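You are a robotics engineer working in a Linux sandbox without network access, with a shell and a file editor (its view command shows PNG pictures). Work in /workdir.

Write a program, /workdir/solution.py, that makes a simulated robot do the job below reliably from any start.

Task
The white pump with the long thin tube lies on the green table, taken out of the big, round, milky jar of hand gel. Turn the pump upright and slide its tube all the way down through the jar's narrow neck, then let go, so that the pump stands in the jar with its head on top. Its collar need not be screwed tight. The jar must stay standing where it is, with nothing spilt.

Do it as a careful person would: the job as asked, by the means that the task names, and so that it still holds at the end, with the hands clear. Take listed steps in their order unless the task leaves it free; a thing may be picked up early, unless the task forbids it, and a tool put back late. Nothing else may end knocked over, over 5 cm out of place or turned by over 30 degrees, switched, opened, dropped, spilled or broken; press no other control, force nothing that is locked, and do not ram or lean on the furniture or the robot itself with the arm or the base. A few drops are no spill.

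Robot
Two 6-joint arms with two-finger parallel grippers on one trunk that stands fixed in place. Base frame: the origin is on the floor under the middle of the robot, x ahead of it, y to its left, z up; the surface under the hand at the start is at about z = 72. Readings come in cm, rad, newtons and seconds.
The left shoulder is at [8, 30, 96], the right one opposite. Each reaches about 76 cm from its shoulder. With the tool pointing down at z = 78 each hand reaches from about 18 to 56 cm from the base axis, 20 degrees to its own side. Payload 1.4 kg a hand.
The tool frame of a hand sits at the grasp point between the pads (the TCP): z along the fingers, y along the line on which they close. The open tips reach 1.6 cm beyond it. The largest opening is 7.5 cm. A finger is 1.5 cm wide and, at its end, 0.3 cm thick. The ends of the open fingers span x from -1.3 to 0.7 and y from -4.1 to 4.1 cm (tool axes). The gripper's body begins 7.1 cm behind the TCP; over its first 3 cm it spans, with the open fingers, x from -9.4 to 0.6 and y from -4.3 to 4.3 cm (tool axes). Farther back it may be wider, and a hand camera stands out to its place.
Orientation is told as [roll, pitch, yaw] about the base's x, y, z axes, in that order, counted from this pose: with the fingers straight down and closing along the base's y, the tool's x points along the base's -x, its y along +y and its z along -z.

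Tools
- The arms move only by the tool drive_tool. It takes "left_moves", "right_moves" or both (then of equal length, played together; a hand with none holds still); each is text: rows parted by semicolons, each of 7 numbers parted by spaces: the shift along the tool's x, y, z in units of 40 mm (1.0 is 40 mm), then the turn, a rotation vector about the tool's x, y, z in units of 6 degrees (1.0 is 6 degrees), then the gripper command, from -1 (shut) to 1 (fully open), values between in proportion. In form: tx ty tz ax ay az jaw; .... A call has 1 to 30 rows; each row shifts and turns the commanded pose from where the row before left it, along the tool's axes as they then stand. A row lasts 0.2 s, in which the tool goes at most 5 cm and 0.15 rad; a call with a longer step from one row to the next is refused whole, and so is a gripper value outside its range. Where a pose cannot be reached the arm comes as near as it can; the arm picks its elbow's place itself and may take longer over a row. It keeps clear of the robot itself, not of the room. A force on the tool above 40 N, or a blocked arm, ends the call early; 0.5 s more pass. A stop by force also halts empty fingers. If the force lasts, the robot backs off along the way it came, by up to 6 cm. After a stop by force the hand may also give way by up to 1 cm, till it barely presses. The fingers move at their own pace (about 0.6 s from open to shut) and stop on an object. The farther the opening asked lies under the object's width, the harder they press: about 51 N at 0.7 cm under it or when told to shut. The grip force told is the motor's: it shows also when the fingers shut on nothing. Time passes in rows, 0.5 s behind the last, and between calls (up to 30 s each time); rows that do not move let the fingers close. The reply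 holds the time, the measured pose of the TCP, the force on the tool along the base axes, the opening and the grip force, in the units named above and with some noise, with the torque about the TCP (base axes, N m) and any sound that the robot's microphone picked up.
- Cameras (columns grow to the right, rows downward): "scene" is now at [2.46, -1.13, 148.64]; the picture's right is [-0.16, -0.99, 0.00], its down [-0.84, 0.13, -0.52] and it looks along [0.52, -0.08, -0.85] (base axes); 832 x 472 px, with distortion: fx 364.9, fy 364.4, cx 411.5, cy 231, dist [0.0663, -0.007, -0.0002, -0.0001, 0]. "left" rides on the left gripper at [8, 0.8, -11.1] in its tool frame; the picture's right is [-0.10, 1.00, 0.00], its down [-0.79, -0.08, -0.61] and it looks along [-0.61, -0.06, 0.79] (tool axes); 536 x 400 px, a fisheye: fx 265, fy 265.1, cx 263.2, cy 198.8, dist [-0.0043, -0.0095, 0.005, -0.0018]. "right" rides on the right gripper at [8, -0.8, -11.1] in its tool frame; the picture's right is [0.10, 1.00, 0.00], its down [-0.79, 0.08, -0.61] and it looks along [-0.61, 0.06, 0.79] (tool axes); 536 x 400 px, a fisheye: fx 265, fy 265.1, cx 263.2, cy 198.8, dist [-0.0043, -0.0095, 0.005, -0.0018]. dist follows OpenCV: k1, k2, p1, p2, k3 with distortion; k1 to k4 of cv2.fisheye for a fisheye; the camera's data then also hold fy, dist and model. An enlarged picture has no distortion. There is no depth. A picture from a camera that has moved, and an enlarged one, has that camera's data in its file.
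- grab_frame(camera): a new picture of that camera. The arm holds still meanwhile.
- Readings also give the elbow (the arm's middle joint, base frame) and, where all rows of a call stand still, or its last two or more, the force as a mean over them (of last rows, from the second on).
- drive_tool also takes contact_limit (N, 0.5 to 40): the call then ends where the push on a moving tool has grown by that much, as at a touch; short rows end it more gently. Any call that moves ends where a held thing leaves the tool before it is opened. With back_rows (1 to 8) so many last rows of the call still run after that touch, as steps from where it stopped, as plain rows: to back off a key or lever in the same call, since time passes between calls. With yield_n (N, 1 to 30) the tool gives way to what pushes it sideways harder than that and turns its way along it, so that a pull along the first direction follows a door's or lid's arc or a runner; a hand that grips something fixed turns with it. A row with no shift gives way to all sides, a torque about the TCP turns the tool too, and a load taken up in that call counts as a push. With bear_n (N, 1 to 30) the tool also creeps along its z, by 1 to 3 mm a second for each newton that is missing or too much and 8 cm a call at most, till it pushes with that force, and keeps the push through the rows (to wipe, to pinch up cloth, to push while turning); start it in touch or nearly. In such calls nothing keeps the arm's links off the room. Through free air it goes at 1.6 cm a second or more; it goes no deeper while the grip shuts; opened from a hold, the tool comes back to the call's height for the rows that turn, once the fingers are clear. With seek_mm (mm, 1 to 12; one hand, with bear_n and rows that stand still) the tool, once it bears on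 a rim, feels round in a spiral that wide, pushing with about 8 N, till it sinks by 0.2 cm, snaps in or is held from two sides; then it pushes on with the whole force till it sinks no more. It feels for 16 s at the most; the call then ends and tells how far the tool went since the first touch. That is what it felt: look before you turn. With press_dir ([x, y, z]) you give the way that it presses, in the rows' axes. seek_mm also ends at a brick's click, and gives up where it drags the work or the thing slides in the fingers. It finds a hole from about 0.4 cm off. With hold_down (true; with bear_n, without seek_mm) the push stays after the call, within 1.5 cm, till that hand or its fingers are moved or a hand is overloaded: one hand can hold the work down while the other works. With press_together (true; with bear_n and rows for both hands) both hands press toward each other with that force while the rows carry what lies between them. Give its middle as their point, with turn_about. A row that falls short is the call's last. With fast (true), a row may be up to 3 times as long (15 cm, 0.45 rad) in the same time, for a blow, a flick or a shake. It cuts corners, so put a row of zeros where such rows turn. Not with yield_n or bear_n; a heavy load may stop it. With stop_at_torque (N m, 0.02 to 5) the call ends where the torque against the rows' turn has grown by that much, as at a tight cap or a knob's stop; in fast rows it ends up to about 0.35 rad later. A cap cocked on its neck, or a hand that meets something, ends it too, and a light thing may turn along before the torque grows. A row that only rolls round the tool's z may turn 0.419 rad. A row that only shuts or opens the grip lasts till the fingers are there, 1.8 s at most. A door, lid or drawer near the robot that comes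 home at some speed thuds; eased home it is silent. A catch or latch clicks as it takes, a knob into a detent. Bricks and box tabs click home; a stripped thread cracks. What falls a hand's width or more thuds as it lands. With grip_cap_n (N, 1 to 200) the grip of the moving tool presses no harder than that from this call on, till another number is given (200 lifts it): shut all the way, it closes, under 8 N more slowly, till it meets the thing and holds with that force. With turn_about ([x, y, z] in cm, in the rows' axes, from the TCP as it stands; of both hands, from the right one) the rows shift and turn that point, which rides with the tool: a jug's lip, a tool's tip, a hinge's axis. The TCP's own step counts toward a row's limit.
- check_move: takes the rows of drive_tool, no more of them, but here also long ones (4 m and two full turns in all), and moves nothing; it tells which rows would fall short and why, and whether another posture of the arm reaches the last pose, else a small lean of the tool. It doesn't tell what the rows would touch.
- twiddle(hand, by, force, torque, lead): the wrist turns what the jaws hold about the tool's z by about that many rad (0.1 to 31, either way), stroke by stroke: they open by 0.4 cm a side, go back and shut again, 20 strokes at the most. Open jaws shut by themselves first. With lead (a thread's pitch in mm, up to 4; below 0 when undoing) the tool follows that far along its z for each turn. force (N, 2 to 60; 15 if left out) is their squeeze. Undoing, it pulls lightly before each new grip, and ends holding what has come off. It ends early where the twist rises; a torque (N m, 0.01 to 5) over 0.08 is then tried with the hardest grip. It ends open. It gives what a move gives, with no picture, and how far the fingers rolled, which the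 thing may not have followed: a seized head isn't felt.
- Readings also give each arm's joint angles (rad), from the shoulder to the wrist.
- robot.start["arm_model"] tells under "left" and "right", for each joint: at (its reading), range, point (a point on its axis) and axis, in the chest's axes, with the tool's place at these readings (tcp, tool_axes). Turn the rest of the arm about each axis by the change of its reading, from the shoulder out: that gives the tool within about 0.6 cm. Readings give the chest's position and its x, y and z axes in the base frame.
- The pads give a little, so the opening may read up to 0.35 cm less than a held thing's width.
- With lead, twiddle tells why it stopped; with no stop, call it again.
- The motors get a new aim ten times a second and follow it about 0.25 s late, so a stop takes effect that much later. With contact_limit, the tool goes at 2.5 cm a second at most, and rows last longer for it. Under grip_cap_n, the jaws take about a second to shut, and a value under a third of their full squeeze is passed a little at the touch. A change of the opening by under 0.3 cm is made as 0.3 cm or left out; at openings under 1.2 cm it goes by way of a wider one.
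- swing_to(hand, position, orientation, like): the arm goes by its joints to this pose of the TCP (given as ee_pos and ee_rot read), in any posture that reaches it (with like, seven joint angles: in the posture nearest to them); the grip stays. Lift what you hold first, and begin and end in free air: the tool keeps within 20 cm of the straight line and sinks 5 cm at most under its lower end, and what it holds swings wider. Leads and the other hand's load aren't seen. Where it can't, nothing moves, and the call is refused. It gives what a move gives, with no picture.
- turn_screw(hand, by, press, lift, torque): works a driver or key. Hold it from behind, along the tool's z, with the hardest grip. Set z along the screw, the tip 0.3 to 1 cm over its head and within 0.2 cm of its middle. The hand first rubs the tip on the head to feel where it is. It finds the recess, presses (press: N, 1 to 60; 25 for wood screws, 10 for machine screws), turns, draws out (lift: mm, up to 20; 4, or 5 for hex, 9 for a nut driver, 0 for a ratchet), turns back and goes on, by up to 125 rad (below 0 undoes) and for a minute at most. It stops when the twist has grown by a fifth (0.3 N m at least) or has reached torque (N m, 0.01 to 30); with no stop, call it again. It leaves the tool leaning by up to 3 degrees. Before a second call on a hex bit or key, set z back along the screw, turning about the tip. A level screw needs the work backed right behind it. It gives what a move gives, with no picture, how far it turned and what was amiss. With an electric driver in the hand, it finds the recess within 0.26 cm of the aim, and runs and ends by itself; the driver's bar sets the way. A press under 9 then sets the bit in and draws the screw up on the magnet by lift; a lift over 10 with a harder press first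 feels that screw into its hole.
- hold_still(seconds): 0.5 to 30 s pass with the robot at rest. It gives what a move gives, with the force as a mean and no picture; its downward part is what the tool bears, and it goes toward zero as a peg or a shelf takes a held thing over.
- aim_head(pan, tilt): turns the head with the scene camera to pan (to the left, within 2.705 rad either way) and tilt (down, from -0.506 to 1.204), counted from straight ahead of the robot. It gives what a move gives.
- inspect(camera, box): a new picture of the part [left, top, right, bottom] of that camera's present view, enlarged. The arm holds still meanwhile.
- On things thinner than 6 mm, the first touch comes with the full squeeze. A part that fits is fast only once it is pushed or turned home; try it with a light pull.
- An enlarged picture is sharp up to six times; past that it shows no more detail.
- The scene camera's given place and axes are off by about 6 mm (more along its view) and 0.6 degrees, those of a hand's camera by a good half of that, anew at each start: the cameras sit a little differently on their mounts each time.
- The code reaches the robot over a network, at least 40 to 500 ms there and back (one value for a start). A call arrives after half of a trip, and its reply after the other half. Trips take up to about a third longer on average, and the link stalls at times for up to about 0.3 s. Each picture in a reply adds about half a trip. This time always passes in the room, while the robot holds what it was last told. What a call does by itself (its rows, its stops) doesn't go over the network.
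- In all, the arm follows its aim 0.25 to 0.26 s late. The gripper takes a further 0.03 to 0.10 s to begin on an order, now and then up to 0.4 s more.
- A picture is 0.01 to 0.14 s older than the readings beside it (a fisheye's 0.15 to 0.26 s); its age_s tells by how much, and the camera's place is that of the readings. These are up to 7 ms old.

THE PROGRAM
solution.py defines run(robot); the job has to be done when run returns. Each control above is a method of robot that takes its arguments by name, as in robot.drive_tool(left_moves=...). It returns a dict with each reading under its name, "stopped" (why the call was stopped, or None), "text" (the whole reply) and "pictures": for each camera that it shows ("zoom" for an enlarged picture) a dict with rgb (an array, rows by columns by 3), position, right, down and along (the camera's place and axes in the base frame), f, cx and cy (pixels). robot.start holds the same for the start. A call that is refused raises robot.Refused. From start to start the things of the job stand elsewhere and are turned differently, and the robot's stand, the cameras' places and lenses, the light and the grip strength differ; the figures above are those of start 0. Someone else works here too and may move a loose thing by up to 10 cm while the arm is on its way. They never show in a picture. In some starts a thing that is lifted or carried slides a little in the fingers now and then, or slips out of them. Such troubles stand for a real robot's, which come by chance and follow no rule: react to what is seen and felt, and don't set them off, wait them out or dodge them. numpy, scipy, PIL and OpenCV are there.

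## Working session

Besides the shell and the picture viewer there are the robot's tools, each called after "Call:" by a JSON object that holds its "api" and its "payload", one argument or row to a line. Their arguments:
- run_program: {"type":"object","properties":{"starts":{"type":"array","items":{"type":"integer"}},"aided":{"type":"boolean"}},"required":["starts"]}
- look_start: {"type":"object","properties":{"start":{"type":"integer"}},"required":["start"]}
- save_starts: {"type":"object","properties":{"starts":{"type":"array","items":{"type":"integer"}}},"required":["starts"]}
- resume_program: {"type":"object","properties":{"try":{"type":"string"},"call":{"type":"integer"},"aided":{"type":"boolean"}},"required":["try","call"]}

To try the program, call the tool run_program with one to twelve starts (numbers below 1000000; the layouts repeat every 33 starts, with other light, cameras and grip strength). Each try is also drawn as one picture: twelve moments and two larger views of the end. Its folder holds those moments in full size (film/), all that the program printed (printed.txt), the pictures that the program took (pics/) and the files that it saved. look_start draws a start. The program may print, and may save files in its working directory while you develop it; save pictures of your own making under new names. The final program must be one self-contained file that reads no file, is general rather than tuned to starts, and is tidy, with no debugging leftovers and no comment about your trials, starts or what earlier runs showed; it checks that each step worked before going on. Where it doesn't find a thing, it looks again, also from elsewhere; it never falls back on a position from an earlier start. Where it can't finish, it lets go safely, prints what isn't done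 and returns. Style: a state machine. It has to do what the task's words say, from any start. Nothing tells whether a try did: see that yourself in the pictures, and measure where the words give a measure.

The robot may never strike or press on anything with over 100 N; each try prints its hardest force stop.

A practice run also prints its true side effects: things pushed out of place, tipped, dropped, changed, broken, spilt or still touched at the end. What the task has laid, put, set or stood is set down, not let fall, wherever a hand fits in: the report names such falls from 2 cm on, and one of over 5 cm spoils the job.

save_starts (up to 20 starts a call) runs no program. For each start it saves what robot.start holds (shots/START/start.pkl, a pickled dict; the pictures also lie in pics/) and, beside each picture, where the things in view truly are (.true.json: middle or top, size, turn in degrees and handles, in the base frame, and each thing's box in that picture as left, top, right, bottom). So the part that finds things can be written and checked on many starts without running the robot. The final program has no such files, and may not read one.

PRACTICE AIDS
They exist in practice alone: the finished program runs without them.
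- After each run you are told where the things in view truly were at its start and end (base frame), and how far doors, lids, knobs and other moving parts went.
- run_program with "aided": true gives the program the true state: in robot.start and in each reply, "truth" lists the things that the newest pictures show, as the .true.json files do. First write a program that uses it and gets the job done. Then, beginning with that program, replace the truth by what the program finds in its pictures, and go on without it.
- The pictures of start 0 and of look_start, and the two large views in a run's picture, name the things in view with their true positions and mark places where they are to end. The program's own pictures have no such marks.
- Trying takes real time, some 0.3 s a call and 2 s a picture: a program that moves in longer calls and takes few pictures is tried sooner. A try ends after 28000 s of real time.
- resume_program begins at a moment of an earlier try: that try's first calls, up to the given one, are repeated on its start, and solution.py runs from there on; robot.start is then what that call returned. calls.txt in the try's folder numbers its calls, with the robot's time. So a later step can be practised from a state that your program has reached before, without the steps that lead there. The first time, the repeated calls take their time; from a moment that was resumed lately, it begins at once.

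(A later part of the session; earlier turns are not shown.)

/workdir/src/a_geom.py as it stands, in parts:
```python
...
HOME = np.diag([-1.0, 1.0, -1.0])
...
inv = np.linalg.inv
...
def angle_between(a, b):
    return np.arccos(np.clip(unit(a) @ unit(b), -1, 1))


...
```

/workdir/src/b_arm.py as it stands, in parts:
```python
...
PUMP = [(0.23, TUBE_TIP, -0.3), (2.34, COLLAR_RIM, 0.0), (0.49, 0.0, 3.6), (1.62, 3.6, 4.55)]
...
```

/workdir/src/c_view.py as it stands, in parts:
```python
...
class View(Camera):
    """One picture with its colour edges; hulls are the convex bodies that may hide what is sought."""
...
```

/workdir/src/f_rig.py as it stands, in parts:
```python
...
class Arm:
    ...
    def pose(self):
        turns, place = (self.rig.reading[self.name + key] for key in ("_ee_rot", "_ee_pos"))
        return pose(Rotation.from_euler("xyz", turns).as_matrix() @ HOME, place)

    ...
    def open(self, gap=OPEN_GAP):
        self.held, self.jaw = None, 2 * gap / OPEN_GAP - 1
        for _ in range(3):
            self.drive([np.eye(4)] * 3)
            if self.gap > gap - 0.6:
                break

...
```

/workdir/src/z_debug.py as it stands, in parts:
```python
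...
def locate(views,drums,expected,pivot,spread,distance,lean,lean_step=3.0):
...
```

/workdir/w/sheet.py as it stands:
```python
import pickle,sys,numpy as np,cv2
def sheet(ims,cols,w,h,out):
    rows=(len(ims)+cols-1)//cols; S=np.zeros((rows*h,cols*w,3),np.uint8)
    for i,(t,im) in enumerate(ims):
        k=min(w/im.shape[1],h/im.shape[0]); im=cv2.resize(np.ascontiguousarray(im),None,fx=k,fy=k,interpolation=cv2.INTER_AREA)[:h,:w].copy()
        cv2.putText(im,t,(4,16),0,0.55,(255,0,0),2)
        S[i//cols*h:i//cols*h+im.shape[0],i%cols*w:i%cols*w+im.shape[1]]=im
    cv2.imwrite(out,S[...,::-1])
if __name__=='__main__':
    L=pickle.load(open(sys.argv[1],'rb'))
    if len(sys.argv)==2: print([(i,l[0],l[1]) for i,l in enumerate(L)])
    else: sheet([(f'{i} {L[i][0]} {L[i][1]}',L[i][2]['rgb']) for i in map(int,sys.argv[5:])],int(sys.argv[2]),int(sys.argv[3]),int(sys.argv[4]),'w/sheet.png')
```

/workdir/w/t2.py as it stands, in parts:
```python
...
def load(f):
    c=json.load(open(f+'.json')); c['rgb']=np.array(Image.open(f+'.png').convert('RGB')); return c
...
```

```bash
cd /workdir && cat src/f_rig.py src/z_debug.py
```

```text
# ---------------------------------------------------------------- the robot

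class Dropped(Exception):
    """The pump has left the hand that held it."""


class Blocked(Exception):
    """A move was cut short."""


class Arm:
    """One arm. held is the pump's pose in its hand, lead how far the command has run ahead of the tool."""

    def __init__(self, rig, name, side):
        self.rig, self.name, self.side = rig, name, side
        self.jaw = 1.0
        self.held, self.held_gap = None, 0.0
        self.lead = np.zeros(3)
        self.mount = Camera(rig.reading["pictures"][name]).moved(inv(self.pose))

    @property
    def pose(self):
        turns, place = (self.rig.reading[self.name + key] for key in ("_ee_rot", "_ee_pos"))
        return pose(Rotation.from_euler("xyz", turns).as_matrix() @ HOME, place)

    @property
    def gap(self):
        return max(self.rig.reading[self.name + "_finger_gap"], 0.0)

    def balls(self, T=None):
        T = self.pose if T is None else T
        balls = arm_balls(self.side, T, self.gap)
        return balls if self.held is None else np.vstack([balls, placed(T @ self.held, PUMP_BALLS)])

    def hulls(self):
        return hand_hulls(self.pose, self.gap)

    def drive(self, steps, **options):
        rows = [(*step[:3, 3] / 4, *turn_vector(step[:3, :3]) / rad(6), self.jaw) for step in steps]
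        options[self.name + "_moves"] = ";".join(" ".join("%.4f" % v for v in row) for row in rows)
        self.rig.reading = self.rig.robot.drive_tool(**options)

    def follow(self, poses, **options):
        """Drives through the poses, counted from where the tool is read to be."""
        steps = [inv(A) @ B for A, B in zip([self.pose] + poses, poses)]
        for first in range(0, len(steps), 30):
            self.drive(steps[first:first + 30], **options)
            self.rig.check_grips()
            if self.rig.reading["stopped"]:
                self.lead = np.zeros(3)
                raise Blocked(self.rig.reading["stopped"])
        self.lead = self.lead + poses[-1][:3, 3] - self.pose[:3, 3]

    def move(self, goal, step=1.5, within=0.3, tries=1):
        """Goes straight to the goal; further tries make up for what friction leaves undone."""
        for _ in range(tries):
            self.follow(straight(self.pose, goal, step, 0.06))
            if norm(self.pose[:3, 3] - goal[:3, 3]) < within:
                break

    def touch(self, goal):
        """Goes slowly toward the goal until something is in the way."""
        with contextlib.suppress(Blocked):
            self.follow(straight(self.pose, goal, 0.5, 0.06), contact_limit=10)

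    def back_off(self):
        self.move(backed(self.pose, BACK_OFF))

    def open(self, gap=OPEN_GAP):
        self.held, self.jaw = None, 2 * gap / OPEN_GAP - 1
        for _ in range(3):
            self.drive([np.eye(4)] * 3)
            if self.gap > gap - 0.6:
                break

    def shut(self):
        self.jaw = -1.0
        self.drive([np.eye(4)] * 4)

    def hold(self, held):
        self.held, self.held_gap = held, self.gap


class Rig:
    """The robot's arms and cameras."""

    def __init__(self, robot):
        self.robot, self.reading = robot, robot.start
        self.left, self.right = Arm(self, "left", LEFT), Arm(self, "right", RIGHT)
        self.arms = {"left": self.left, "right": self.right}
        self.head = Camera(robot.start["pictures"]["scene"])

    @property
    def holder(self):
        return next((arm for arm in self.arms.values() if arm.held is not None), None)

    def other(self, arm):
        return self.right if arm is self.left else self.left

    def check_grips(self):
        arm = self.holder
        if arm is not None and arm.gap < min(arm.held_gap, 0.5) / 2:
            arm.held = None
            raise Dropped("the pump slipped out of the %s hand" % arm.name)

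    def aim_head(self, pan, tilt):
        self.reading = self.robot.aim_head(pan=pan, tilt=tilt)
        self.head = self.picture("scene")
        return self.head

    def picture(self, name):
        hulls = self.left.hulls() + self.right.hulls()
        return View(self.robot.grab_frame(camera=name)["pictures"][name], hulls)

    def close_up(self, name, points, margin):
        """An enlarged picture of the points, with margin cm around them."""
        camera = self.arms[name].mount.moved(self.arms[name].pose) if name in self.arms else self.head
        uv, size = camera.project(points), np.array([camera.width, camera.height])
        half = np.ptp(uv, axis=0) / 2 + margin * camera.pixels_per_cm(np.mean(points, 0))
        shape = np.array([1.0, 1.0]) if name in self.arms else size / size[1]
        half = shape * np.clip((half / shape).max(), size[1] / 12, size[1] / 2 - 1)
        middle = np.clip((uv.min(0) + uv.max(0)) / 2, half, size - half)
        box = [int(v) for v in (*(middle - half), *(middle + half))]
        hulls = self.left.hulls() + self.right.hulls()
        return View(self.robot.inspect(camera=name, box=box)["pictures"]["zoom"], hulls)

# ---- development only
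import pickle, time, traceback
np.set_printoptions(precision=2, suppress=True, linewidth=200)
LOG=[]; TRUTH={}; CUR={}
def say(*a): print(*a,file=CUR['f'],flush=True)
def _tp():
    if 'pump collar' not in TRUTH: return None
    c=np.array(TRUTH['pump collar']['centre'])
    if 'hand gel spout' in TRUTH: a=unit(np.array(TRUTH['hand gel spout']['pivot'])-c)
    elif 'hand gel pump' in TRUTH: a=unit(np.array(TRUTH['hand gel pump']['centre'])-c)
    else: return None
    return axis_pose(c+9.7*a,a)
def _tj():
    if 'hand gel pump jar' in TRUTH: return np.array(TRUTH['hand gel pump jar']['centre'])*[1,1,0]+72*UP
class Spy:
    def __init__(s,r): s.r=r; s.start=r.start; s.Refused=r.Refused; s.n=0
    def __getattr__(s,name):
        def call(**k):
            r=getattr(s.r,name)(**k); s.n+=1
            if r.get('truth') and r['pictures']:
                d={t['name']:t for t in r['truth']}
                if 'pump collar' in d:
                    for n in ('hand gel spout','hand gel pump'): TRUTH.pop(n,None)
                TRUTH.update(d)
            if name=='drive_tool':
                h='left' if 'left_moves' in k else 'right'
                extra=[l[:200] for l in r['text'].split('\n') if not l.startswith(('time_s','left_','right_','chest','head pan')) and 'joints allow' not in l and 'stops so far' not in l and l.strip()]
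                if extra or r['stopped']: say('   !',s.n,h,r['time_s'],r['stopped'],extra,r[h+'_ee_pos'],'gap',r[h+'_finger_gap'])
                elif CUR['state']=='seat': say('     .',s.n,r[h+'_ee_pos'],r[h+'_contact_force'],r[h+'_finger_gap'])
            return r
        return call
_locate=locate
def locate(views,drums,expected,pivot,spread,distance,lean,lean_step=3.0):
    t=time.time(); T,m=_locate(views,drums,expected,pivot,spread,distance,lean,lean_step)
    who=[f.name for f in traceback.extract_stack()[:-1] if not f.name.startswith('<')][-1]; job=CUR['job']
    if who=='find_jar': return T,m
    vs=[dict(rgb=v.rgb.astype(np.uint8),position=v.eye.copy(),right=v.T[:3,0],down=v.T[:3,1],along=v.T[:3,2],f=v.f[0],fy=v.f[1],cx=v.centre[0],cy=v.centre[1],model=v.model,dist=v.dist,hulls=list(v.hulls)) for v in views]
    for d,v in zip(vs,views):
        for old in LOG[-6:]:
            for o in old['views']:
                if o['rgb'].shape==d['rgb'].shape and np.array_equal(o['rgb'],d['rgb']): d['rgb']=o['rgb']
    LOG.append(dict(who=who,state=CUR['state'],views=vs,drums=drums,args=(expected,pivot,spread,distance,lean,lean_step),T=T,m=m,tp=_tp(),tj=_tj(),jar=job.jar,reading={k:v for k,v in job.rig.reading.items() if k not in('pictures','truth','text')}))
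    s='  %d c%d %s %s m=%.2f d=%s %.1fdeg'%(len(LOG)-1,job.rig.robot.n,who,'P' if drums is not GEL else 'J',m,T[:3,3]-expected[:3,3],np.degrees(angle_between(T[:3,2],expected[:3,2])))
    if drums is not GEL and len(views)>1:
        s+=' per %s head %.2f rel %s %s'%(np.array([agreement([v],drums,T) for v in views]),agreement(views,PUMP[2:],T),T[:3,3]-job.jar[:3,3],T[:2,2])
        if _tp() is not None and _tj() is not None: s+=' ERR %s %s'%(T[:3,3]-job.jar[:3,3]-_tp()[:3,3]+_tj(),(T-_tp())[:2,2])
    elif drums is not GEL and _tp() is not None: s+=' err %s %.1f'%((T-_tp())[:3,3],np.degrees(angle_between(T[:3,2],_tp()[:3,2])))
    say(s+' %.1fs'%(time.time()-t)); return T,m
_step=Job.step
def step(self,state):
    CUR['state']=state; CUR['seq'].append(state); say('STATE',state,'t',self.rig.reading['time_s'],'call',self.rig.robot.n,'gaps',self.left.gap,self.right.gap)
    n=_step(self,state)
    if state=='survey' and self.hold is not None: say('  jar',self.jar[:2,3],'true',_tj(),'pump',None if self.pump is None else (self.pump[:3,3],self.pump[:3,2]),'dip %.0f az %.0f'%(np.degrees(-np.arcsin(self.hold[2,2])),np.degrees(self.azimuth)))
    if state=='take' and self.right.held is not None: say('  held',self.right.held[:3,3],self.right.held[:3,2],'planned',self.hold[:3,3],self.hold[:3,2])
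    return n
Job.step=step
def run(robot):
    CUR['f']=open('dbg.txt','w'); CUR['seq']=[]; LOG.clear(); TRUTH.clear()
    CUR['job']=job=Job(Spy(robot))
    try: job.run()
    finally:
        pickle.dump(LOG,open('log.pkl','wb')); print(' '.join(CUR['seq']))
```

```bash
cd /workdir && cat src/g_job.py
```

```text
# ---------------------------------------------------------------- the job

HEAD_AIMS = [(0.0, 0.85), (0.4, 0.95), (-0.4, 0.95), (0.0, 0.65)]
GOOD_MATCH, SURE_MATCH = 0.42, 0.55
PUMP_ENDS = [[0, 0, TUBE_TIP], [0, 0, 5]]


class JarLost(Exception):
    """The jar is no longer where it was seen."""


class Stuck(Exception):
    """The job cannot be finished."""


class Job:
    """The state machine: each state is a method that returns the name of the next."""

    MOST_VISITS = {"regrip": 3, "lay_down": 3, "seat": 14}

    def __init__(self, robot):
        self.rig = Rig(robot)
        self.left, self.right = self.rig.left, self.rig.right
        self.troubles = (Dropped, Blocked, JarLost, robot.Refused)
        self.visits = collections.Counter()
        self.room = self.jar = None
        self.pump = None  # its pose while no hand holds it
        self.in_neck = False  # whether its tube is in or just over the neck
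        self.seen = None  # its pose from the right hand's reading, such that it is true to the jar
        self.fixes = {}  # for each camera the motion that makes it true to the jar
        self.hold = self.azimuth = self.take_pose = None
        self.tried_offers, self.tried_watches = [], []

    def run(self):
        state = "survey"
        try:
            while state != "done":
                state = self.step(state)
            print("Done: the pump stands in the jar.")
        except Stuck as reason:
            print("Not done: the pump is not known to stand in the jar, as %s." % reason)
            self.let_go()

    def step(self, state):
        self.visits[state] += 1
        if self.visits[state] > self.MOST_VISITS.get(state, 9):
            raise Stuck("the step '%s' was needed too often" % state)
        try:
            return getattr(self, state)()
        except self.troubles as reason:
            print("Trouble in the step '%s': %s" % (state, reason))
            return "recover"

    # ---- moving

    def travel(self, arm, goal):
        """Goes to the goal by the first route that keeps clear of the room, the pump and the other arm."""
        others = self.rig.other(arm).balls()
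        if self.pump is not None:
            others = np.vstack([others, placed(self.pump, PUMP_BALLS)])

        def clearance(T):
            balls = arm.balls(T)
            return min(self.room.clearance(balls, self.jar), ball_distance(balls, others))

        start, routes = arm.pose, [[]]
        for height in (92, 100, 108, 116):
            up, over = raised(arm.side, start, height), raised(arm.side, goal, height)
            routes += [[over], [up], [up, over]]
        routes.append([up, parked(arm.side), over])
        enough, scored = min(6.0, clearance(start) - 0.3, clearance(goal) - 0.3), []
        for route in routes:
            stops = [start] + route + [goal]
            path = [T for A, B in zip(stops, stops[1:]) for T in joint_path(arm.side, A, B)]
            gaps = np.array([clearance(T) for T in path])
            scored.append((gaps.min() - 0.1 * np.maximum(6.0 - gaps, 0).sum(), path))
            if gaps.min() >= enough and (gaps < 3).sum() <= 4:
                scored = scored[-1:]
                break
        arm.follow(best_of(scored))
        arm.move(goal)

    def park(self, arm):
        """Takes the hand up and out of the head camera's way."""
        if arm.held is None:
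            arm.jaw = 1.0
        if norm(arm.pose[:3, 3] - parked(arm.side)[:3, 3]) < 2:
            return
        if self.room is not None:
            self.travel(arm, parked(arm.side))
            return
        lift = next((h for h in range(12, 0, -1) if slack(arm.side, shifted(arm.pose, h * UP)) > 0.03), 0)
        arm.move(shifted(arm.pose, lift * UP), step=2.5)
        up = raised(arm.side, arm.pose, 110)
        arm.follow(joint_path(arm.side, arm.pose, up) + joint_path(arm.side, up, parked(arm.side)))

    def post_watch(self):
        """Sets the left hand's camera beside the jar, at a place not yet tried."""
        held = self.hold if self.right.held is None else self.seen
        poses = [self.right.pose] + [over_jar(held, self.jar, self.azimuth, height) for height in (SEATED, HOVER)]
        others = np.vstack([self.right.balls(T) for T in poses])
        watch = plan_watch(self.left.mount, self.room, self.jar, self.rig.head.eye, others, self.tried_watches)
        if watch is None:
            raise Stuck("the left hand finds no place to watch the jar from")
        self.tried_watches.append(watch)
        self.fixes.pop("left", None)
        self.left.jaw = 1.0
        self.travel(self.left, watch)
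        self.view_by_jar("left", NECK_TOP, self.right.pose)

    def grip_collar(self, pump, take, most_turn):
        """The right hand closes in on the collar by its own camera and grips it; tells whether it has it."""
        right = self.right
        for distance in (4.5, 0.0):
            right.move(backed(collar_grasp(take, self.hold, pump, most_turn), distance), 1.2, 0.2, tries=3)
            pump = self.see_from_hand(right, pump, 1.5, 3)
            if pump is None:
                return False
        goal = collar_grasp(take, self.hold, pump, most_turn)
        if norm(goal[:3, 3] - right.pose[:3, 3]) > 0.25:
            right.move(goal, within=0.15, tries=3)
        if norm(goal[:3, 3] - right.pose[:3, 3]) > 0.7:
            return False
        held = inv(right.pose) @ pump
        right.shut()
        if abs(right.gap - COLLAR_GAP) > 0.6:
            right.open()
            return False
        right.hold(held)
        return True

    def steer(self, height):
        """Moves the held pump to stand upright on the jar's axis with its collar's top at that height."""
        pump = self.right.pose @ self.seen
        goal = turned(self.right.pose, turn_onto(pump[:3, 2], UP), pump[:3, 3])
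        self.right.move(shifted(goal, self.jar[:3, 3] + height * UP - pump[:3, 3]), 1.0, 0.2, tries=2)

    def nudge(self, goal, sink):
        """One small step to over the goal, with the collar's rim a little lower than it has come so far."""
        rim_now, rim_goal = (apply(T @ self.seen, COLLAR_RIM * UP) for T in (self.right.pose, goal))
        self.right.follow(straight(self.right.pose, shifted(goal, (rim_now[2] - sink - rim_goal[2]) * UP), 2.0, 0.14))

    # ---- seeing

    def see_jar(self, view):
        """Finds the jar in the head camera's view and measures it in a close-up; tells whether it is there."""
        jar, match = find_jar(view)
        if match < 0.3:
            return False
        close = self.rig.close_up("scene", jar_marks(jar), 4)
        jar, match = locate([close], GEL, jar, jar[:3, 3], (3, 3, 0.5, 0.008, 0.008, 0.001), 2.0, 0)
        if match < GOOD_MATCH:
            return False
        self.jar = pose(np.eye(3), [*apply(jar, NECK_TOP * UP)[:2], TABLE_Z])
        self.fixes = {"scene": self.jar @ inv(jar)}
        return True

    def see_lying_pump(self, name, view):
        """The pose of the pump on the table in that camera's view, or None."""
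        spread = (3, 3, 0.4, 0.05, 0.05, 0.2) if name == "scene" else (3, 3, 2, 0.12, 0.12, 0.2)
        found = []
        for collar, azimuth in pump_candidates(view):
            guesses = [lying_pose(collar, azimuth, head_down) for head_down in (True, False)]
            close = self.rig.close_up(name, apply(guesses[0], PUMP_ENDS), 6)
            close.hulls.append(gel_hull(self.jar))
            found += [locate([close], PUMP, guess, guess[:3, 3], spread, 4.0, 6) for guess in guesses]
            if max(match for _, match in found) > 0.6:
                break
        return best_of((match, pump) for pump, match in found if match > GOOD_MATCH)

    def hand_view(self, arm):
        view = self.rig.picture(arm.name)
        view.hulls.append(gel_hull(self.jar))
        return view

    def see_from_hand(self, arm, expected, distance, lean, spread=(2, 2, 2, 0.15, 0.15, 0.15)):
        """The pump's pose by the hand's own camera, true to that hand; None if it isn't there."""
        pump, match = locate([self.hand_view(arm)], PUMP, expected, expected[:3, 3], spread, distance, lean)
        return pump if match > GOOD_MATCH else None

    def see_swung(self, holder, distance):
        """The held pump by the right hand's camera, however it has swung between the pads; None if it isn't seen."""
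        view, grip, found = self.hand_view(self.right), holder.pose, []
        for swing in rad((0, 20, -20, 40, -40, 60, -60, 80, -80)):
            expected = turned(grip @ holder.held, turn(swing * grip[:3, 1]), grip[:3, 3])
            found.append(locate([view], PUMP, expected, expected[:3, 3], (2, 2, 2, 0.15, 0.15, 0.15), distance, 12))
            if found[-1][1] > SURE_MATCH:
                break
        return best_of((match, pump) for pump, match in found if match > GOOD_MATCH)

    def see_in_hand(self):
        """Looks how the pump now sits in the right hand."""
        pump = self.see_swung(self.right, 2.0 if abs(self.right.gap - COLLAR_GAP) < 0.6 else 4.5)
        if pump is not None:
            held = inv(self.right.pose) @ pump
            self.seen = self.seen @ inv(self.right.held) @ held
            self.right.held = held

    def view_by_jar(self, name, height, hand):
        """A close-up of the jar, with the camera's pose set right by the jar; hand is the right hand's pose."""
        known, fix = name in self.fixes, self.fixes.get(name, np.eye(4))
        view = self.rig.close_up(name, apply(inv(fix), jar_marks(self.jar, height)), 2.0 if known else 5.0).moved(fix)
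        hiding = hand_hulls(hand, self.right.gap) + forearm_hulls(RIGHT, hand)
        view.hulls = hiding + hand_hulls(fix @ self.left.pose, self.left.gap)
        if known:
            jar, match = locate([view], GEL, self.jar, self.jar[:3, 3], (0.4, 0.4, 0.1, 0.003, 0.003, 0.001), 1.5, 0)
        else:
            jar, match = locate([view], GEL, self.jar, view.eye, (1.2, 1.2, 1.2, 0.08, 0.08, 0.08), 5.5, 6)
        if match < GOOD_MATCH:
            raise JarLost("the %s camera does not find the jar where it was" % name)
        self.fixes[name] = self.jar @ inv(jar) @ fix
        view = view.moved(self.jar @ inv(jar))
        view.hulls = hiding + hand_hulls(self.fixes[name] @ self.left.pose, self.left.gap) + [gel_hull(self.jar)]
        return view

    def see_over_jar(self, distance=1.5, lean=3):
        """The held pump's pose, true to the jar, from the head camera and the left hand's camera; or None."""
        for _ in range(2):
            expected = self.right.pose @ self.seen
            hand = expected @ inv(self.right.held)
            views = [self.view_by_jar(name, expected[2, 3] - TABLE_Z + 5, hand) for name in ("scene", "left")]
            pump, match = locate(views, PUMP, expected, expected[:3, 3], (1, 1, 1, 0.08, 0.08, 0.08), distance, lean, 1.5)
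            if match > GOOD_MATCH:
                self.seen = inv(self.right.pose) @ pump
                return pump
            self.see_in_hand()
            distance, lean = 3.5, 9
        return None

    def off_axis(self, pump):
        """How far the pump's axis passes from the middle of the neck."""
        crossing = pump[:3, 3] + pump[:3, 2] * (TABLE_Z + NECK_TOP - pump[2, 3]) / pump[2, 2]
        return norm(crossing[:2] - self.jar[:2, 3])

    def known_balls(self):
        """Covers what the head camera sees that is no clutter: the jar, the pump and the arms."""
        known = [placed(self.jar, np.array([[0, 0, h, 7.5] for h in (1, 5, 10, 15)]))]
        if self.pump is not None:
            known.append(placed(self.pump, PUMP_BALLS + [0, 0, 0, 1.2]))
        for arm in (self.left, self.right):
            shoulder, elbow = skeleton(arm.side, joints_for(arm.side, parked(arm.side)))[1][:2]
            known += [arm.balls() + [0, 0, 0, 2], np.c_[np.linspace(shoulder - 8 * UP, elbow, 8), np.full(8, 7.5)]]
        return np.vstack(known)

    # ---- states

    def survey(self):
        """Finds the jar, the clutter and the pump, and chooses how to hold it for the jar's sake."""
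        self.park(self.left)
        self.park(self.right)
        lying, overview = self.rig.holder is None and not self.in_neck, None
        for pan, tilt in HEAD_AIMS:
            overview = self.rig.aim_head(pan, tilt)
            if self.see_jar(overview):
                if lying:
                    self.pump = self.see_lying_pump("scene", overview)
                if not lying or self.pump is not None:
                    break
        else:
            overview = self.rig.aim_head(*HEAD_AIMS[0])
            if not self.see_jar(overview):
                raise Stuck("the jar was not found")
        self.room = Room(overview, self.known_balls())
        plan = plan_insertion([collar_hold(dip) for dip in rad(range(-15, 31, 5))], self.room, self.jar, overview.eye)
        if plan is None:
            raise Stuck("the jar is out of reach")
        self.hold, self.azimuth = plan
        if lying:
            return "search" if self.pump is None else "pick"
        return {self.left: "offer", self.right: "hover", None: "check"}[self.rig.holder]

    def search(self):
        """Looks for the pump with the hands' cameras, which see behind things."""
        for arm in (self.left, self.right):
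            self.travel(arm, lookout(arm.side))
            self.pump = self.see_lying_pump(arm.name, self.rig.picture(arm.name))
            self.park(arm)
            if self.pump is not None:
                return "pick"
        raise Stuck("the pump was not found")

    def pick(self):
        """Takes the lying pump by its tube, checking its place twice on the way."""
        for arm, flipped in itertools.product((self.left, self.right), (False, True)):
            grasp = plan_pick(arm.side, self.pump, self.room, self.jar, flipped)
            if grasp is not None:
                break
        else:
            raise Stuck("no hand can get at the pump")
        self.travel(arm, look_pose(tube_grasp(self.pump, *grasp), flipped))
        pump = self.see_from_hand(arm, self.pump, 4.5, 9)
        if pump is None:
            return "survey"
        arm.jaw = 2 * PICK_GAP / OPEN_GAP - 1
        arm.move(backed(tube_grasp(pump, *grasp), 3.5), tries=2)
        pump = self.see_from_hand(arm, pump, 1.5, 0, (0.5, 0.5, 0.5, 0.01, 0.01, 0.03))
        if pump is not None:
            arm.move(tube_grasp(pump, *grasp), 0.8, 0.2, tries=3)
            arm.shut()
            if 0.1 < arm.gap < 1.0:
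                arm.hold(inv(arm.pose) @ pump)
                self.pump = None
                arm.move(shifted(backed(arm.pose, 3), 4 * UP))
                return "offer" if arm is self.left else "lay_down"
            arm.open(PICK_GAP)
        arm.back_off()
        return "survey"

    def lay_down(self):
        """Lays the held pump on a free spot of the table, to take it anew."""
        arm = self.rig.holder
        self.park(self.rig.other(arm))
        goal = plan_lay(arm.side, arm.held, self.room, self.jar)
        if goal is None:
            raise Stuck("there is no spot to lay it down")
        self.travel(arm, shifted(goal, 6 * UP))
        arm.touch(goal)
        self.pump = arm.pose @ arm.held
        arm.open(min(arm.gap + 4, OPEN_GAP))
        arm.back_off()
        return "survey"

    def offer(self):
        """The left hand holds the pump up, head on top, where the right hand can take it."""
        plan = plan_handover(self.left.held, self.hold, self.room, self.jar, self.tried_offers)
        if plan is None:
            return "lay_down"
        give, self.take_pose = plan
        self.tried_offers.append(give)
        self.park(self.right)
        self.travel(self.left, give)
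        self.travel(self.right, backed(self.take_pose, LOOK_FROM))
        return "take"

    def take(self):
        """The right hand grips the collar; then the left hand lets go."""
        left, right = self.left, self.right
        pump = self.see_swung(left, 6.5)
        if pump is None:
            return "offer"
        was, now = left.held[:3, 2], left.pose[:3, :3].T @ pump[:3, 2]
        swing = wrap(np.arctan2(now[0], now[2]) - np.arctan2(was[0], was[2]))
        if abs(swing) > rad(18):
            left.held = pose(turn([0, swing, 0]), 0) @ left.held
            return "offer"
        if not self.grip_collar(pump, self.take_pose, rad(20)):
            right.move(backed(self.take_pose, LOOK_FROM))
            return "offer" if self.visits["take"] % 2 == 0 else "take"
        left.open(PICK_GAP)
        left.back_off()
        self.seen = right.held
        self.see_in_hand()
        return "hover"

    def hover(self):
        """Brings the left hand's camera beside the jar, and the pump upright over the neck."""
        plan = plan_insertion([self.seen], self.room, self.jar, self.rig.head.eye)
        if plan is None:
            return "lay_down"
        self.azimuth = plan[1]
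        self.post_watch()
        self.travel(self.right, over_jar(self.seen, self.jar, self.azimuth, HOVER))
        return "aim"

    def aim(self):
        """Sets the tube's tip just over the middle of the neck."""
        self.in_neck = True
        pump = self.see_over_jar(3.5, 9)
        for _ in range(5):
            if pump is None:
                break
            above = pump[2, 3] + TUBE_TIP - TABLE_Z - NECK_TOP
            if self.off_axis(pump) < 0.45 and angle_between(pump[:3, 2], UP) < rad(3) and above < 2.5:
                return "lower"
            self.steer(NECK_TOP - TUBE_TIP + 1.5)
            pump = self.see_over_jar()
        return "withdraw"

    def lower(self):
        """Slides the tube down the neck in stages, until the collar is near it."""
        for height in (NECK_TOP - TUBE_TIP - 3, SEATED + 9, SEATED + 3.5):
            self.steer(height)
            pump = self.see_over_jar()
            if pump is None or self.off_axis(pump) > 1.7:
                return "withdraw"
        return "seat"

    def withdraw(self):
        """Draws the pump straight up, clear of the neck, for a new try."""
        pump = self.right.pose @ self.seen
        goal = turned(self.right.pose, turn_onto(pump[:3, 2], UP), pump[:3, 3])
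        self.right.move(shifted(goal, (TABLE_Z + HOVER - pump[2, 3]) * UP), tries=2)
        self.in_neck = False
        return "hover"

    def seat(self):
        """Dips the tilted collar's low edge beside the neck, draws it against the neck and rights it there.

        The collar fits too closely to be set straight down; this way the neck itself centres it.
        """
        right = self.right
        way = plan_hook(self.seen, self.room, self.jar, self.azimuth)

        def goal(offset, tilt, height=0.0):
            return at_neck(self.seen, self.jar, self.azimuth, way, offset, height, tilt)

        right.move(goal(0.6, HOOK_TILT, 1.6), tries=2)
        if self.see_over_jar() is None:
            return "withdraw"
        for height in (1.2, 0.8, 0.4):
            right.move(goal(0.6, HOOK_TILT, height))
        free_lead = right.lead
        with contextlib.suppress(Blocked):
            for height in (0.0, -0.35):
                right.move(goal(0.6, HOOK_TILT, height))
            for offset in (0.2, -0.1, -0.35, -0.4):
                self.nudge(goal(offset, HOOK_TILT), 0.05)
            for share in (0.7, 0.4, 0.15, 0):
                self.nudge(goal(-0.35, share * HOOK_TILT), 0.15)
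            for _ in range(3):
                self.nudge(goal(0, 0), 0.4)
        right.move(shifted(right.pose, (free_lead - right.lead)[2] * UP))
        pump = self.see_over_jar()
        if pump is not None and pump[2, 3] < TABLE_Z + SEATED + 0.45 + 0.05 * self.visits["seat"]:
            return "release"
        right.move(shifted(right.pose, 2.5 * UP))
        return "withdraw" if self.see_over_jar() is None else "seat"

    def release(self):
        """Lets go and takes the right hand away."""
        self.pump = shifted(self.jar, SEATED * UP)
        self.right.open()
        if norm(self.right.pose[:3, 3] - self.pump[:3, 3]) < 12:
            self.right.back_off()
        self.park(self.right)
        return "check"

    def check(self):
        """Makes sure that the pump stands upright in the jar, all the way down."""
        expected = shifted(self.jar, SEATED * UP)
        for again in (False, True):
            if again or "left" not in self.fixes:
                self.post_watch()
            views = [self.view_by_jar(name, SEATED + 7, self.right.pose) for name in ("scene", "left")]
            pump, match = locate(views, PUMP, expected, expected[:3, 3], (1, 1, 1, 0.2, 0.2, 0.2), 2.0, 27)
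            if min(match, agreement(views, PUMP[2:], pump)) > GOOD_MATCH:
                break
        else:
            self.pump, self.in_neck = None, False
            return "survey"
        self.pump = pump
        if pump[2, 3] > TABLE_Z + SEATED + 0.55 or angle_between(pump[:3, 2], UP) > rad(8):
            return "regrip"
        self.park(self.left)
        return "done"

    def regrip(self):
        """Takes the pump that sits on top of the neck by its collar again and lifts it a little."""
        right = self.right
        take = collar_grasp(over_jar(self.hold, self.jar, self.azimuth, SEATED), self.hold, self.pump, 0)
        self.travel(right, backed(take, BACK_OFF))
        pump = self.see_from_hand(right, self.pump, 4.5, 12)
        if pump is None or not self.grip_collar(pump, take, 0):
            return "release"
        self.seen, self.pump = inv(right.pose) @ self.pump, None
        right.move(shifted(right.pose, 2.5 * UP))
        self.see_in_hand()
        return "withdraw" if self.see_over_jar(2.5, 6) is None else "seat"

    def recover(self):
        """After a stop, a slip or a lost jar: gets the hands clear, to start over with what they hold."""
        if self.in_neck and self.right.held is not None:
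            self.withdraw()
        for arm in (self.left, self.right):
            if arm.held is None and self.room is not None and norm(arm.pose[:3, 3] - parked(arm.side)[:3, 3]) > 8:
                arm.open()
                arm.back_off()
        return "survey"

    def let_go(self):
        """Sets the pump down, on the neck if its tube is there, and takes the hands away."""
        with contextlib.suppress(Stuck, *self.troubles):
            if self.right.held is not None and self.in_neck:
                self.right.touch(shifted(self.right.pose, (TABLE_Z + SEATED - (self.right.pose @ self.seen)[2, 3]) * UP))
                self.release()
            elif self.rig.holder is not None:
                self.lay_down()
        for arm in (self.left, self.right):
            with contextlib.suppress(*self.troubles):
                if arm.held is not None:
                    arm.touch(shifted(arm.pose, (TABLE_Z - arm.balls()[:, 2].min()) * UP))
                arm.open()
                self.park(arm)


def run(robot):
    Job(robot).run()
```

```bash
cd /workdir && ls; ls runs* tries* 2>/dev/null | head -60; cat w/sum.py; cat w/sub.py; cat w/show.py; cat w/t9.py
```

```text
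mk.sh
pics
runs
shots
solution.py
src
start0
w
runs:
003_start0
004_start0
005_start0
006_start0
007_start1
007_start16
007_start21
007_start22
007_start28
007_start6
008_start28
009_start28
010_start21
011_start21
012_start21
013_start21
014_start21
015_start1
015_start21
015_start28
015_start6
016_start16
016_start21
016_start22
016_start31
016_start6
017_start22
import sys,re,glob,numpy as np
for d in sorted(glob.glob('/workdir/runs/'+sys.argv[1]+'_start*')):
    L=open(d+'/dbg.txt').read().split('\n'); st=None; ms={}; out=[]; errs=[]; F=[]
    for l in L:
        if l.startswith('STATE'): st=l.split()[1]
        m=re.match(r'  (\d+) c\d+ (\w+) (\w) m=([\d.]+)',l)
        if m: ms.setdefault({'see_lying_pump':'lying','see_from_hand':st,'see_swung':'sw','view_by_jar':'vj','see_over_jar':'oj','see_jar':'jar'}.get(m[2],m[2]),[]).append(float(m[4]))
        m=re.search(r'ERR \[(.*?)\]',l)
        if m: errs.append([float(x) for x in m[1].split()])
        if l.startswith('   !'): out.append(st+l[:170])
        if 'dip' in l: dip=l[l.index('dip'):]
        if ' check P' in l: ck=l[l.index('per'):l.index('per')+62]
        m=re.match(r'     \. \d+ \[.*?\] \[(.*?)\]',l)
        if m: F.append(np.linalg.norm(eval(m[1])))
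    print(d.split('/')[-1],dip,' '.join('%s %.2f'%(k,max(v) if k=='lying' else min(v)) for k,v in ms.items()),'| err',np.abs(errs).max(0).round(2) if errs else '','F %.0f'%max(F+[0]),'|',ck if 'check' in ms else '')
    for o in out[:4]: print('     ',o)
def sub(p,*pairs):
    p='/workdir/src/'+p; s=open(p).read()
    for a,b in pairs:
        assert a in s,(p,a)
        s=s.replace(a,b)
    open(p,'w').write(s)
# usage: show.py run idx idx ... -> w/out.png  (red = found, blue = expected, yellow = truth)
exec(open('/workdir/w/dev.py').read())
run=sys.argv[1]; L=pickle.load(open(f'/workdir/runs/{run}/log.pkl','rb'))
ims=[]
for a in sys.argv[2:]:
    e=L[int(a)]
    for d in e['views']:
        v=View(d,d['hulls'])
        k=2 if v.width<600 else 1.3
        im=overlay(v,[(e['drums'],e['args'][0],(0,80,255)),(e['drums'],e['T'],(255,0,0))],k)
        ims.append((f"{a} {e['who']} {e['m']:.2f}",im))
n=len(ims); cols=min(n,2 if n<=4 else 3)
sheet(ims,cols,1500//cols if n>1 else 1100,(1500//cols if n>1 else 1100)*3//4,'/workdir/w/out.png')
exec(open('/workdir/w/t6.py').read().split("if __name__")[0])
for run in sys.argv[1:]:
    s=int(run.split('start')[1])%33; B,J,P=bottle(s)
    L=pickle.load(open(f'runs/{run}/log.pkl','rb')); st=L[0]['reading']
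    v=View(load_pic(sorted(glob.glob(f'runs/{run}/pics/*scene.png'))[1][:-4]))
    balls=[arm_balls(k,rpose(st,h))+[0,0,0,2] for k,h in ((1,'left'),(-1,'right'))]
    Je=L[1]['jar']; t=[time.time()]
    room=Room(v,np.vstack(balls+[placed(Je,np.array([[0,0,h,7.5] for h in (1,5,10,15)])),placed(P,PUMP_BALLS+[0,0,0,1.2])])); t.append(time.time())
    hold,az=plan_insertion([collar_hold(d) for d in rad(range(-15,31,5))],room,Je,v.eye); t.append(time.time())
    ps=[over_jar(hold,J,az,h) for h in (SEATED,HOVER)]; way=plan_hook(hold,room,Je,az)
    b=arm_balls(RIGHT,ps[0]); hk=at_neck(hold,J,az,way,.6,0,HOOK_TILT)
    print(run,J[:2,3],'dip %.0f az %.0f sl %.2f cl %.1f true %.1f cam z %.1f hook %.0f sl %.2f true %.1f'%(np.degrees(-np.arcsin(hold[2,2])),np.degrees(az),slack(RIGHT,*ps),room.from_clutter(b,True),ball_distance(b,B),b[14,2]-2.1,np.degrees(way-az),slack(RIGHT,hk),ball_distance(arm_balls(RIGHT,hk),B)),b[14,:2])
    g=plan_pick(LEFT,P,room,Je); held=inv(tube_grasp(P,*g))@P; t.append(time.time())
    print('   pick',np.array(g,float),'%.2f'%slack(1,tube_grasp(P,*g)))
    for sw in (0,45):
        h=turned(held,turn([0,rad(sw),0]),np.zeros(3)); pl=plan_handover(h,hold,room,Je,[])
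        if pl is None: print('   none',sw); continue
        give,take=pl; print('   sw',sw,(give@h)[:3,3],(give@h)[:2,2],'az %.0f %.0f'%(np.degrees(bearing(give[:3,1]))-90,np.degrees(bearing(take[:3,2]))),'d %.1f sl %.2f %.2f cl %.1f'%(ball_distance(arm_balls(1,give,.5),arm_balls(-1,take)),slack(1,give),slack(-1,take),room.clearance(np.vstack([arm_balls(1,give),placed(give@h,PUMP_BALLS)]),Je)))
```

```bash
cd /workdir && cat w/dev.py | head -40; cat > w/t11.py <<'E'
exec(open('/workdir/w/dev.py').read())
import glob
def rp(r,h): return pose(Rotation.from_euler('xyz',r[h+'_ee_rot']).as_matrix()@HOME,r[h+'_ee_pos'])
for run in sys.argv[1:]:
    L=pickle.load(open(f'/workdir/runs/{run}/log.pkl','rb'))
    E=[e for e in L if e['who']=='see_over_jar']
    print(run)
    res={}
    for sp in ((1,1,1,.08,.08,.08),(.3,.3,.3,.04,.04,.04),(.15,.15,.15,.03,.03,.03)):
        seen=None; out=[]
        for e in E:
            vs=[View(d,d['hulls']) for d in e['views']]; R=rp(e['reading'],'right')
            ex,_,_,dist,lean,ls=e['args']
            if seen is not None and dist<3: ex=R@seen
            T,m=locate(vs,PUMP,ex,ex[:3,3],sp if dist<3 else (1,1,1,.08,.08,.08),dist,lean,ls)
            seen=inv(R)@T
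            err=T[:3,3]-e['jar'][:3,3]-e['tp'][:3,3]+e['tj']
            out.append('%s %.2f %s %.1f'%(e['state'][:4],m,err.round(2),np.degrees(angle_between(T[:3,2],e['tp'][:3,2]))))
        res[sp]=out
    for row in zip(*res.values()): print('   ',' | '.join('%-40s'%r for r in row))
E
python3 w/t11.py 016_start31 016_start16 016_start6
```

```text
import glob,pickle,sys,json,time
exec(''.join(open(f).read() for f in sorted(glob.glob('/workdir/src/[a-y]_*.py'))))
np.set_printoptions(precision=2,suppress=True,linewidth=170)
sys.path.insert(0,'/workdir/w')
from sheet import sheet
def true_pump(tr):
    d={t['name']:t for t in tr}
    if 'pump collar' not in d: return None
    c=np.array(d['pump collar']['centre'])
    if 'hand gel spout' in d: a=unit(np.array(d['hand gel spout']['pivot'])-c)
    elif 'hand gel pump' in d: a=unit(np.array(d['hand gel pump']['centre'])-c)
    else: return None
    return axis_pose(c+9.7*a,a)
def true_jar(tr):
    d={t['name']:t for t in tr}
    if 'hand gel pump jar' in d: c=d['hand gel pump jar']['centre']; return pose(np.eye(3),[c[0],c[1],72])
def overlay(view,items,k=1,crop=None):
    im=cv2.resize(view.rgb.astype(np.uint8),None,fx=k,fy=k,interpolation=cv2.INTER_CUBIC)
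    alluv=[]
    for drums,T,col in items:
        if T is None: continue
        _,uv,n,_=outline(view,drums,T); alluv.append(uv)
        for u,v in (uv+0.5)*k-0.5: cv2.circle(im,(int(round(u)),int(round(v))),1 if k>1.5 else 0,col,-1)
    if crop is not None:
        uv=np.vstack(alluv)
        if len(uv):
            a=np.maximum((uv.min(0)-crop)*k,0).astype(int); b=((uv.max(0)+crop)*k).astype(int); im=im[a[1]:b[1],a[0]:b[0]]
    return im
def rpose(r,h): return pose(Rotation.from_euler('xyz',r[h+'_ee_rot']).as_matrix()@HOME, r[h+'_ee_pos'])
def hulls_of(r): return [p for h in ('left','right') for p in hand_hulls(rpose(r,h),r[h+'_finger_gap'])]
016_start31
    aim 0.63 [ 0.06 -0.08 -0.54] 0.6         | aim 0.63 [ 0.06 -0.08 -0.54] 0.6         | aim 0.63 [ 0.06 -0.08 -0.54] 0.6        
    aim 0.67 [-0.09 -0.09 -0.51] 0.4         | aim 0.67 [-0.09 -0.09 -0.5 ] 0.4         | aim 0.66 [-0.09 -0.08 -0.47] 0.4        
    lowe 0.67 [-0.08 -0.02 -0.32] 0.4        | lowe 0.67 [-0.08 -0.02 -0.33] 0.4        | lowe 0.67 [-0.08 -0.02 -0.33] 0.4       
    lowe 0.56 [ 0.46 -0.65 -0.6 ] 4.1        | lowe 0.56 [-0.29  0.25 -0.01] 2.3        | lowe 0.55 [-0.04 -0.09 -0.33] 0.7       
    lowe 0.48 [ 0.34 -0.35 -0.35] 3.0        | lowe 0.47 [ 0.23 -0.23 -0.21] 1.8        | lowe 0.48 [ 0.23 -0.24 -0.22] 1.9       
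    seat 0.44 [ 0.19 -0.33 -0.46] 2.6        | seat 0.45 [ 0.41 -0.57 -0.59] 1.8        | seat 0.44 [ 0.16 -0.32 -0.42] 2.3       
    seat 0.43 [ 0.74 -0.86 -0.49] 4.5        | seat 0.41 [ 0.7  -0.82 -0.48] 4.2        | seat 0.38 [ 0.02 -0.04 -0.23] 3.7       
016_start16
    aim 0.64 [ 0.09  0.14 -0.18] 0.6         | aim 0.64 [ 0.09  0.14 -0.18] 0.6         | aim 0.64 [ 0.09  0.14 -0.18] 0.6        
    aim 0.69 [ 0.09  0.15 -0.12] 0.4         | aim 0.69 [ 0.09  0.16 -0.12] 0.4         | aim 0.69 [ 0.07  0.19 -0.12] 0.5        
    lowe 0.67 [ 0.05  0.11 -0.01] 0.9        | lowe 0.67 [ 0.04  0.13 -0.02] 1.0        | lowe 0.67 [ 0.03  0.18 -0.03] 1.2       
    lowe 0.58 [ 0.3  -0.1  -0.05] 1.3        | lowe 0.58 [ 0.23  0.01 -0.03] 0.7        | lowe 0.56 [0.14 0.14 0.  ] 0.6          
    lowe 0.48 [ 0.27 -0.14 -0.03] 1.7        | lowe 0.48 [ 0.17 -0.   -0.04] 1.0        | lowe 0.48 [0.1  0.11 0.  ] 1.0          
    seat 0.52 [-0.12  0.47  0.11] 3.3        | seat 0.53 [ 0.13  0.07 -0.02] 3.2        | seat 0.52 [ 0.1   0.06 -0.06] 0.8       
    seat 0.42 [-0.01  0.42  0.15] 3.6        | seat 0.49 [ 0.5  -0.43 -0.21] 1.2        | seat 0.48 [ 0.62 -0.66 -0.28] 0.9       
016_start6
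    aim 0.72 [ 0.21 -0.04 -0.  ] 0.6         | aim 0.72 [ 0.21 -0.04 -0.  ] 0.6         | aim 0.72 [ 0.21 -0.04 -0.  ] 0.6        
    aim 0.73 [ 0.24 -0.03  0.01] 0.6         | aim 0.73 [ 0.24 -0.04  0.01] 0.6         | aim 0.72 [ 0.2  -0.    0.01] 0.4        
    lowe 0.74 [ 0.18 -0.02 -0.  ] 0.5        | lowe 0.74 [ 0.18 -0.02  0.  ] 0.5        | lowe 0.74 [ 0.18 -0.02  0.  ] 0.5       
    lowe 0.69 [ 0.17 -0.02 -0.01] 0.6        | lowe 0.69 [ 0.17 -0.01 -0.01] 0.6        | lowe 0.69 [ 0.17 -0.02 -0.01] 0.7       
    lowe 0.68 [ 0.13 -0.02 -0.04] 0.9        | lowe 0.68 [ 0.13 -0.03 -0.05] 0.9        | lowe 0.68 [ 0.13 -0.02 -0.05] 0.9       
    seat 0.63 [ 0.11 -0.08 -0.2 ] 0.6        | seat 0.63 [ 0.11 -0.08 -0.19] 0.6        | seat 0.63 [ 0.11 -0.07 -0.18] 0.5       
    seat 0.62 [ 0.12 -0.06 -0.19] 0.5        | seat 0.62 [ 0.11 -0.06 -0.19] 0.5        | seat 0.62 [ 0.11 -0.06 -0.19] 0.4       
```

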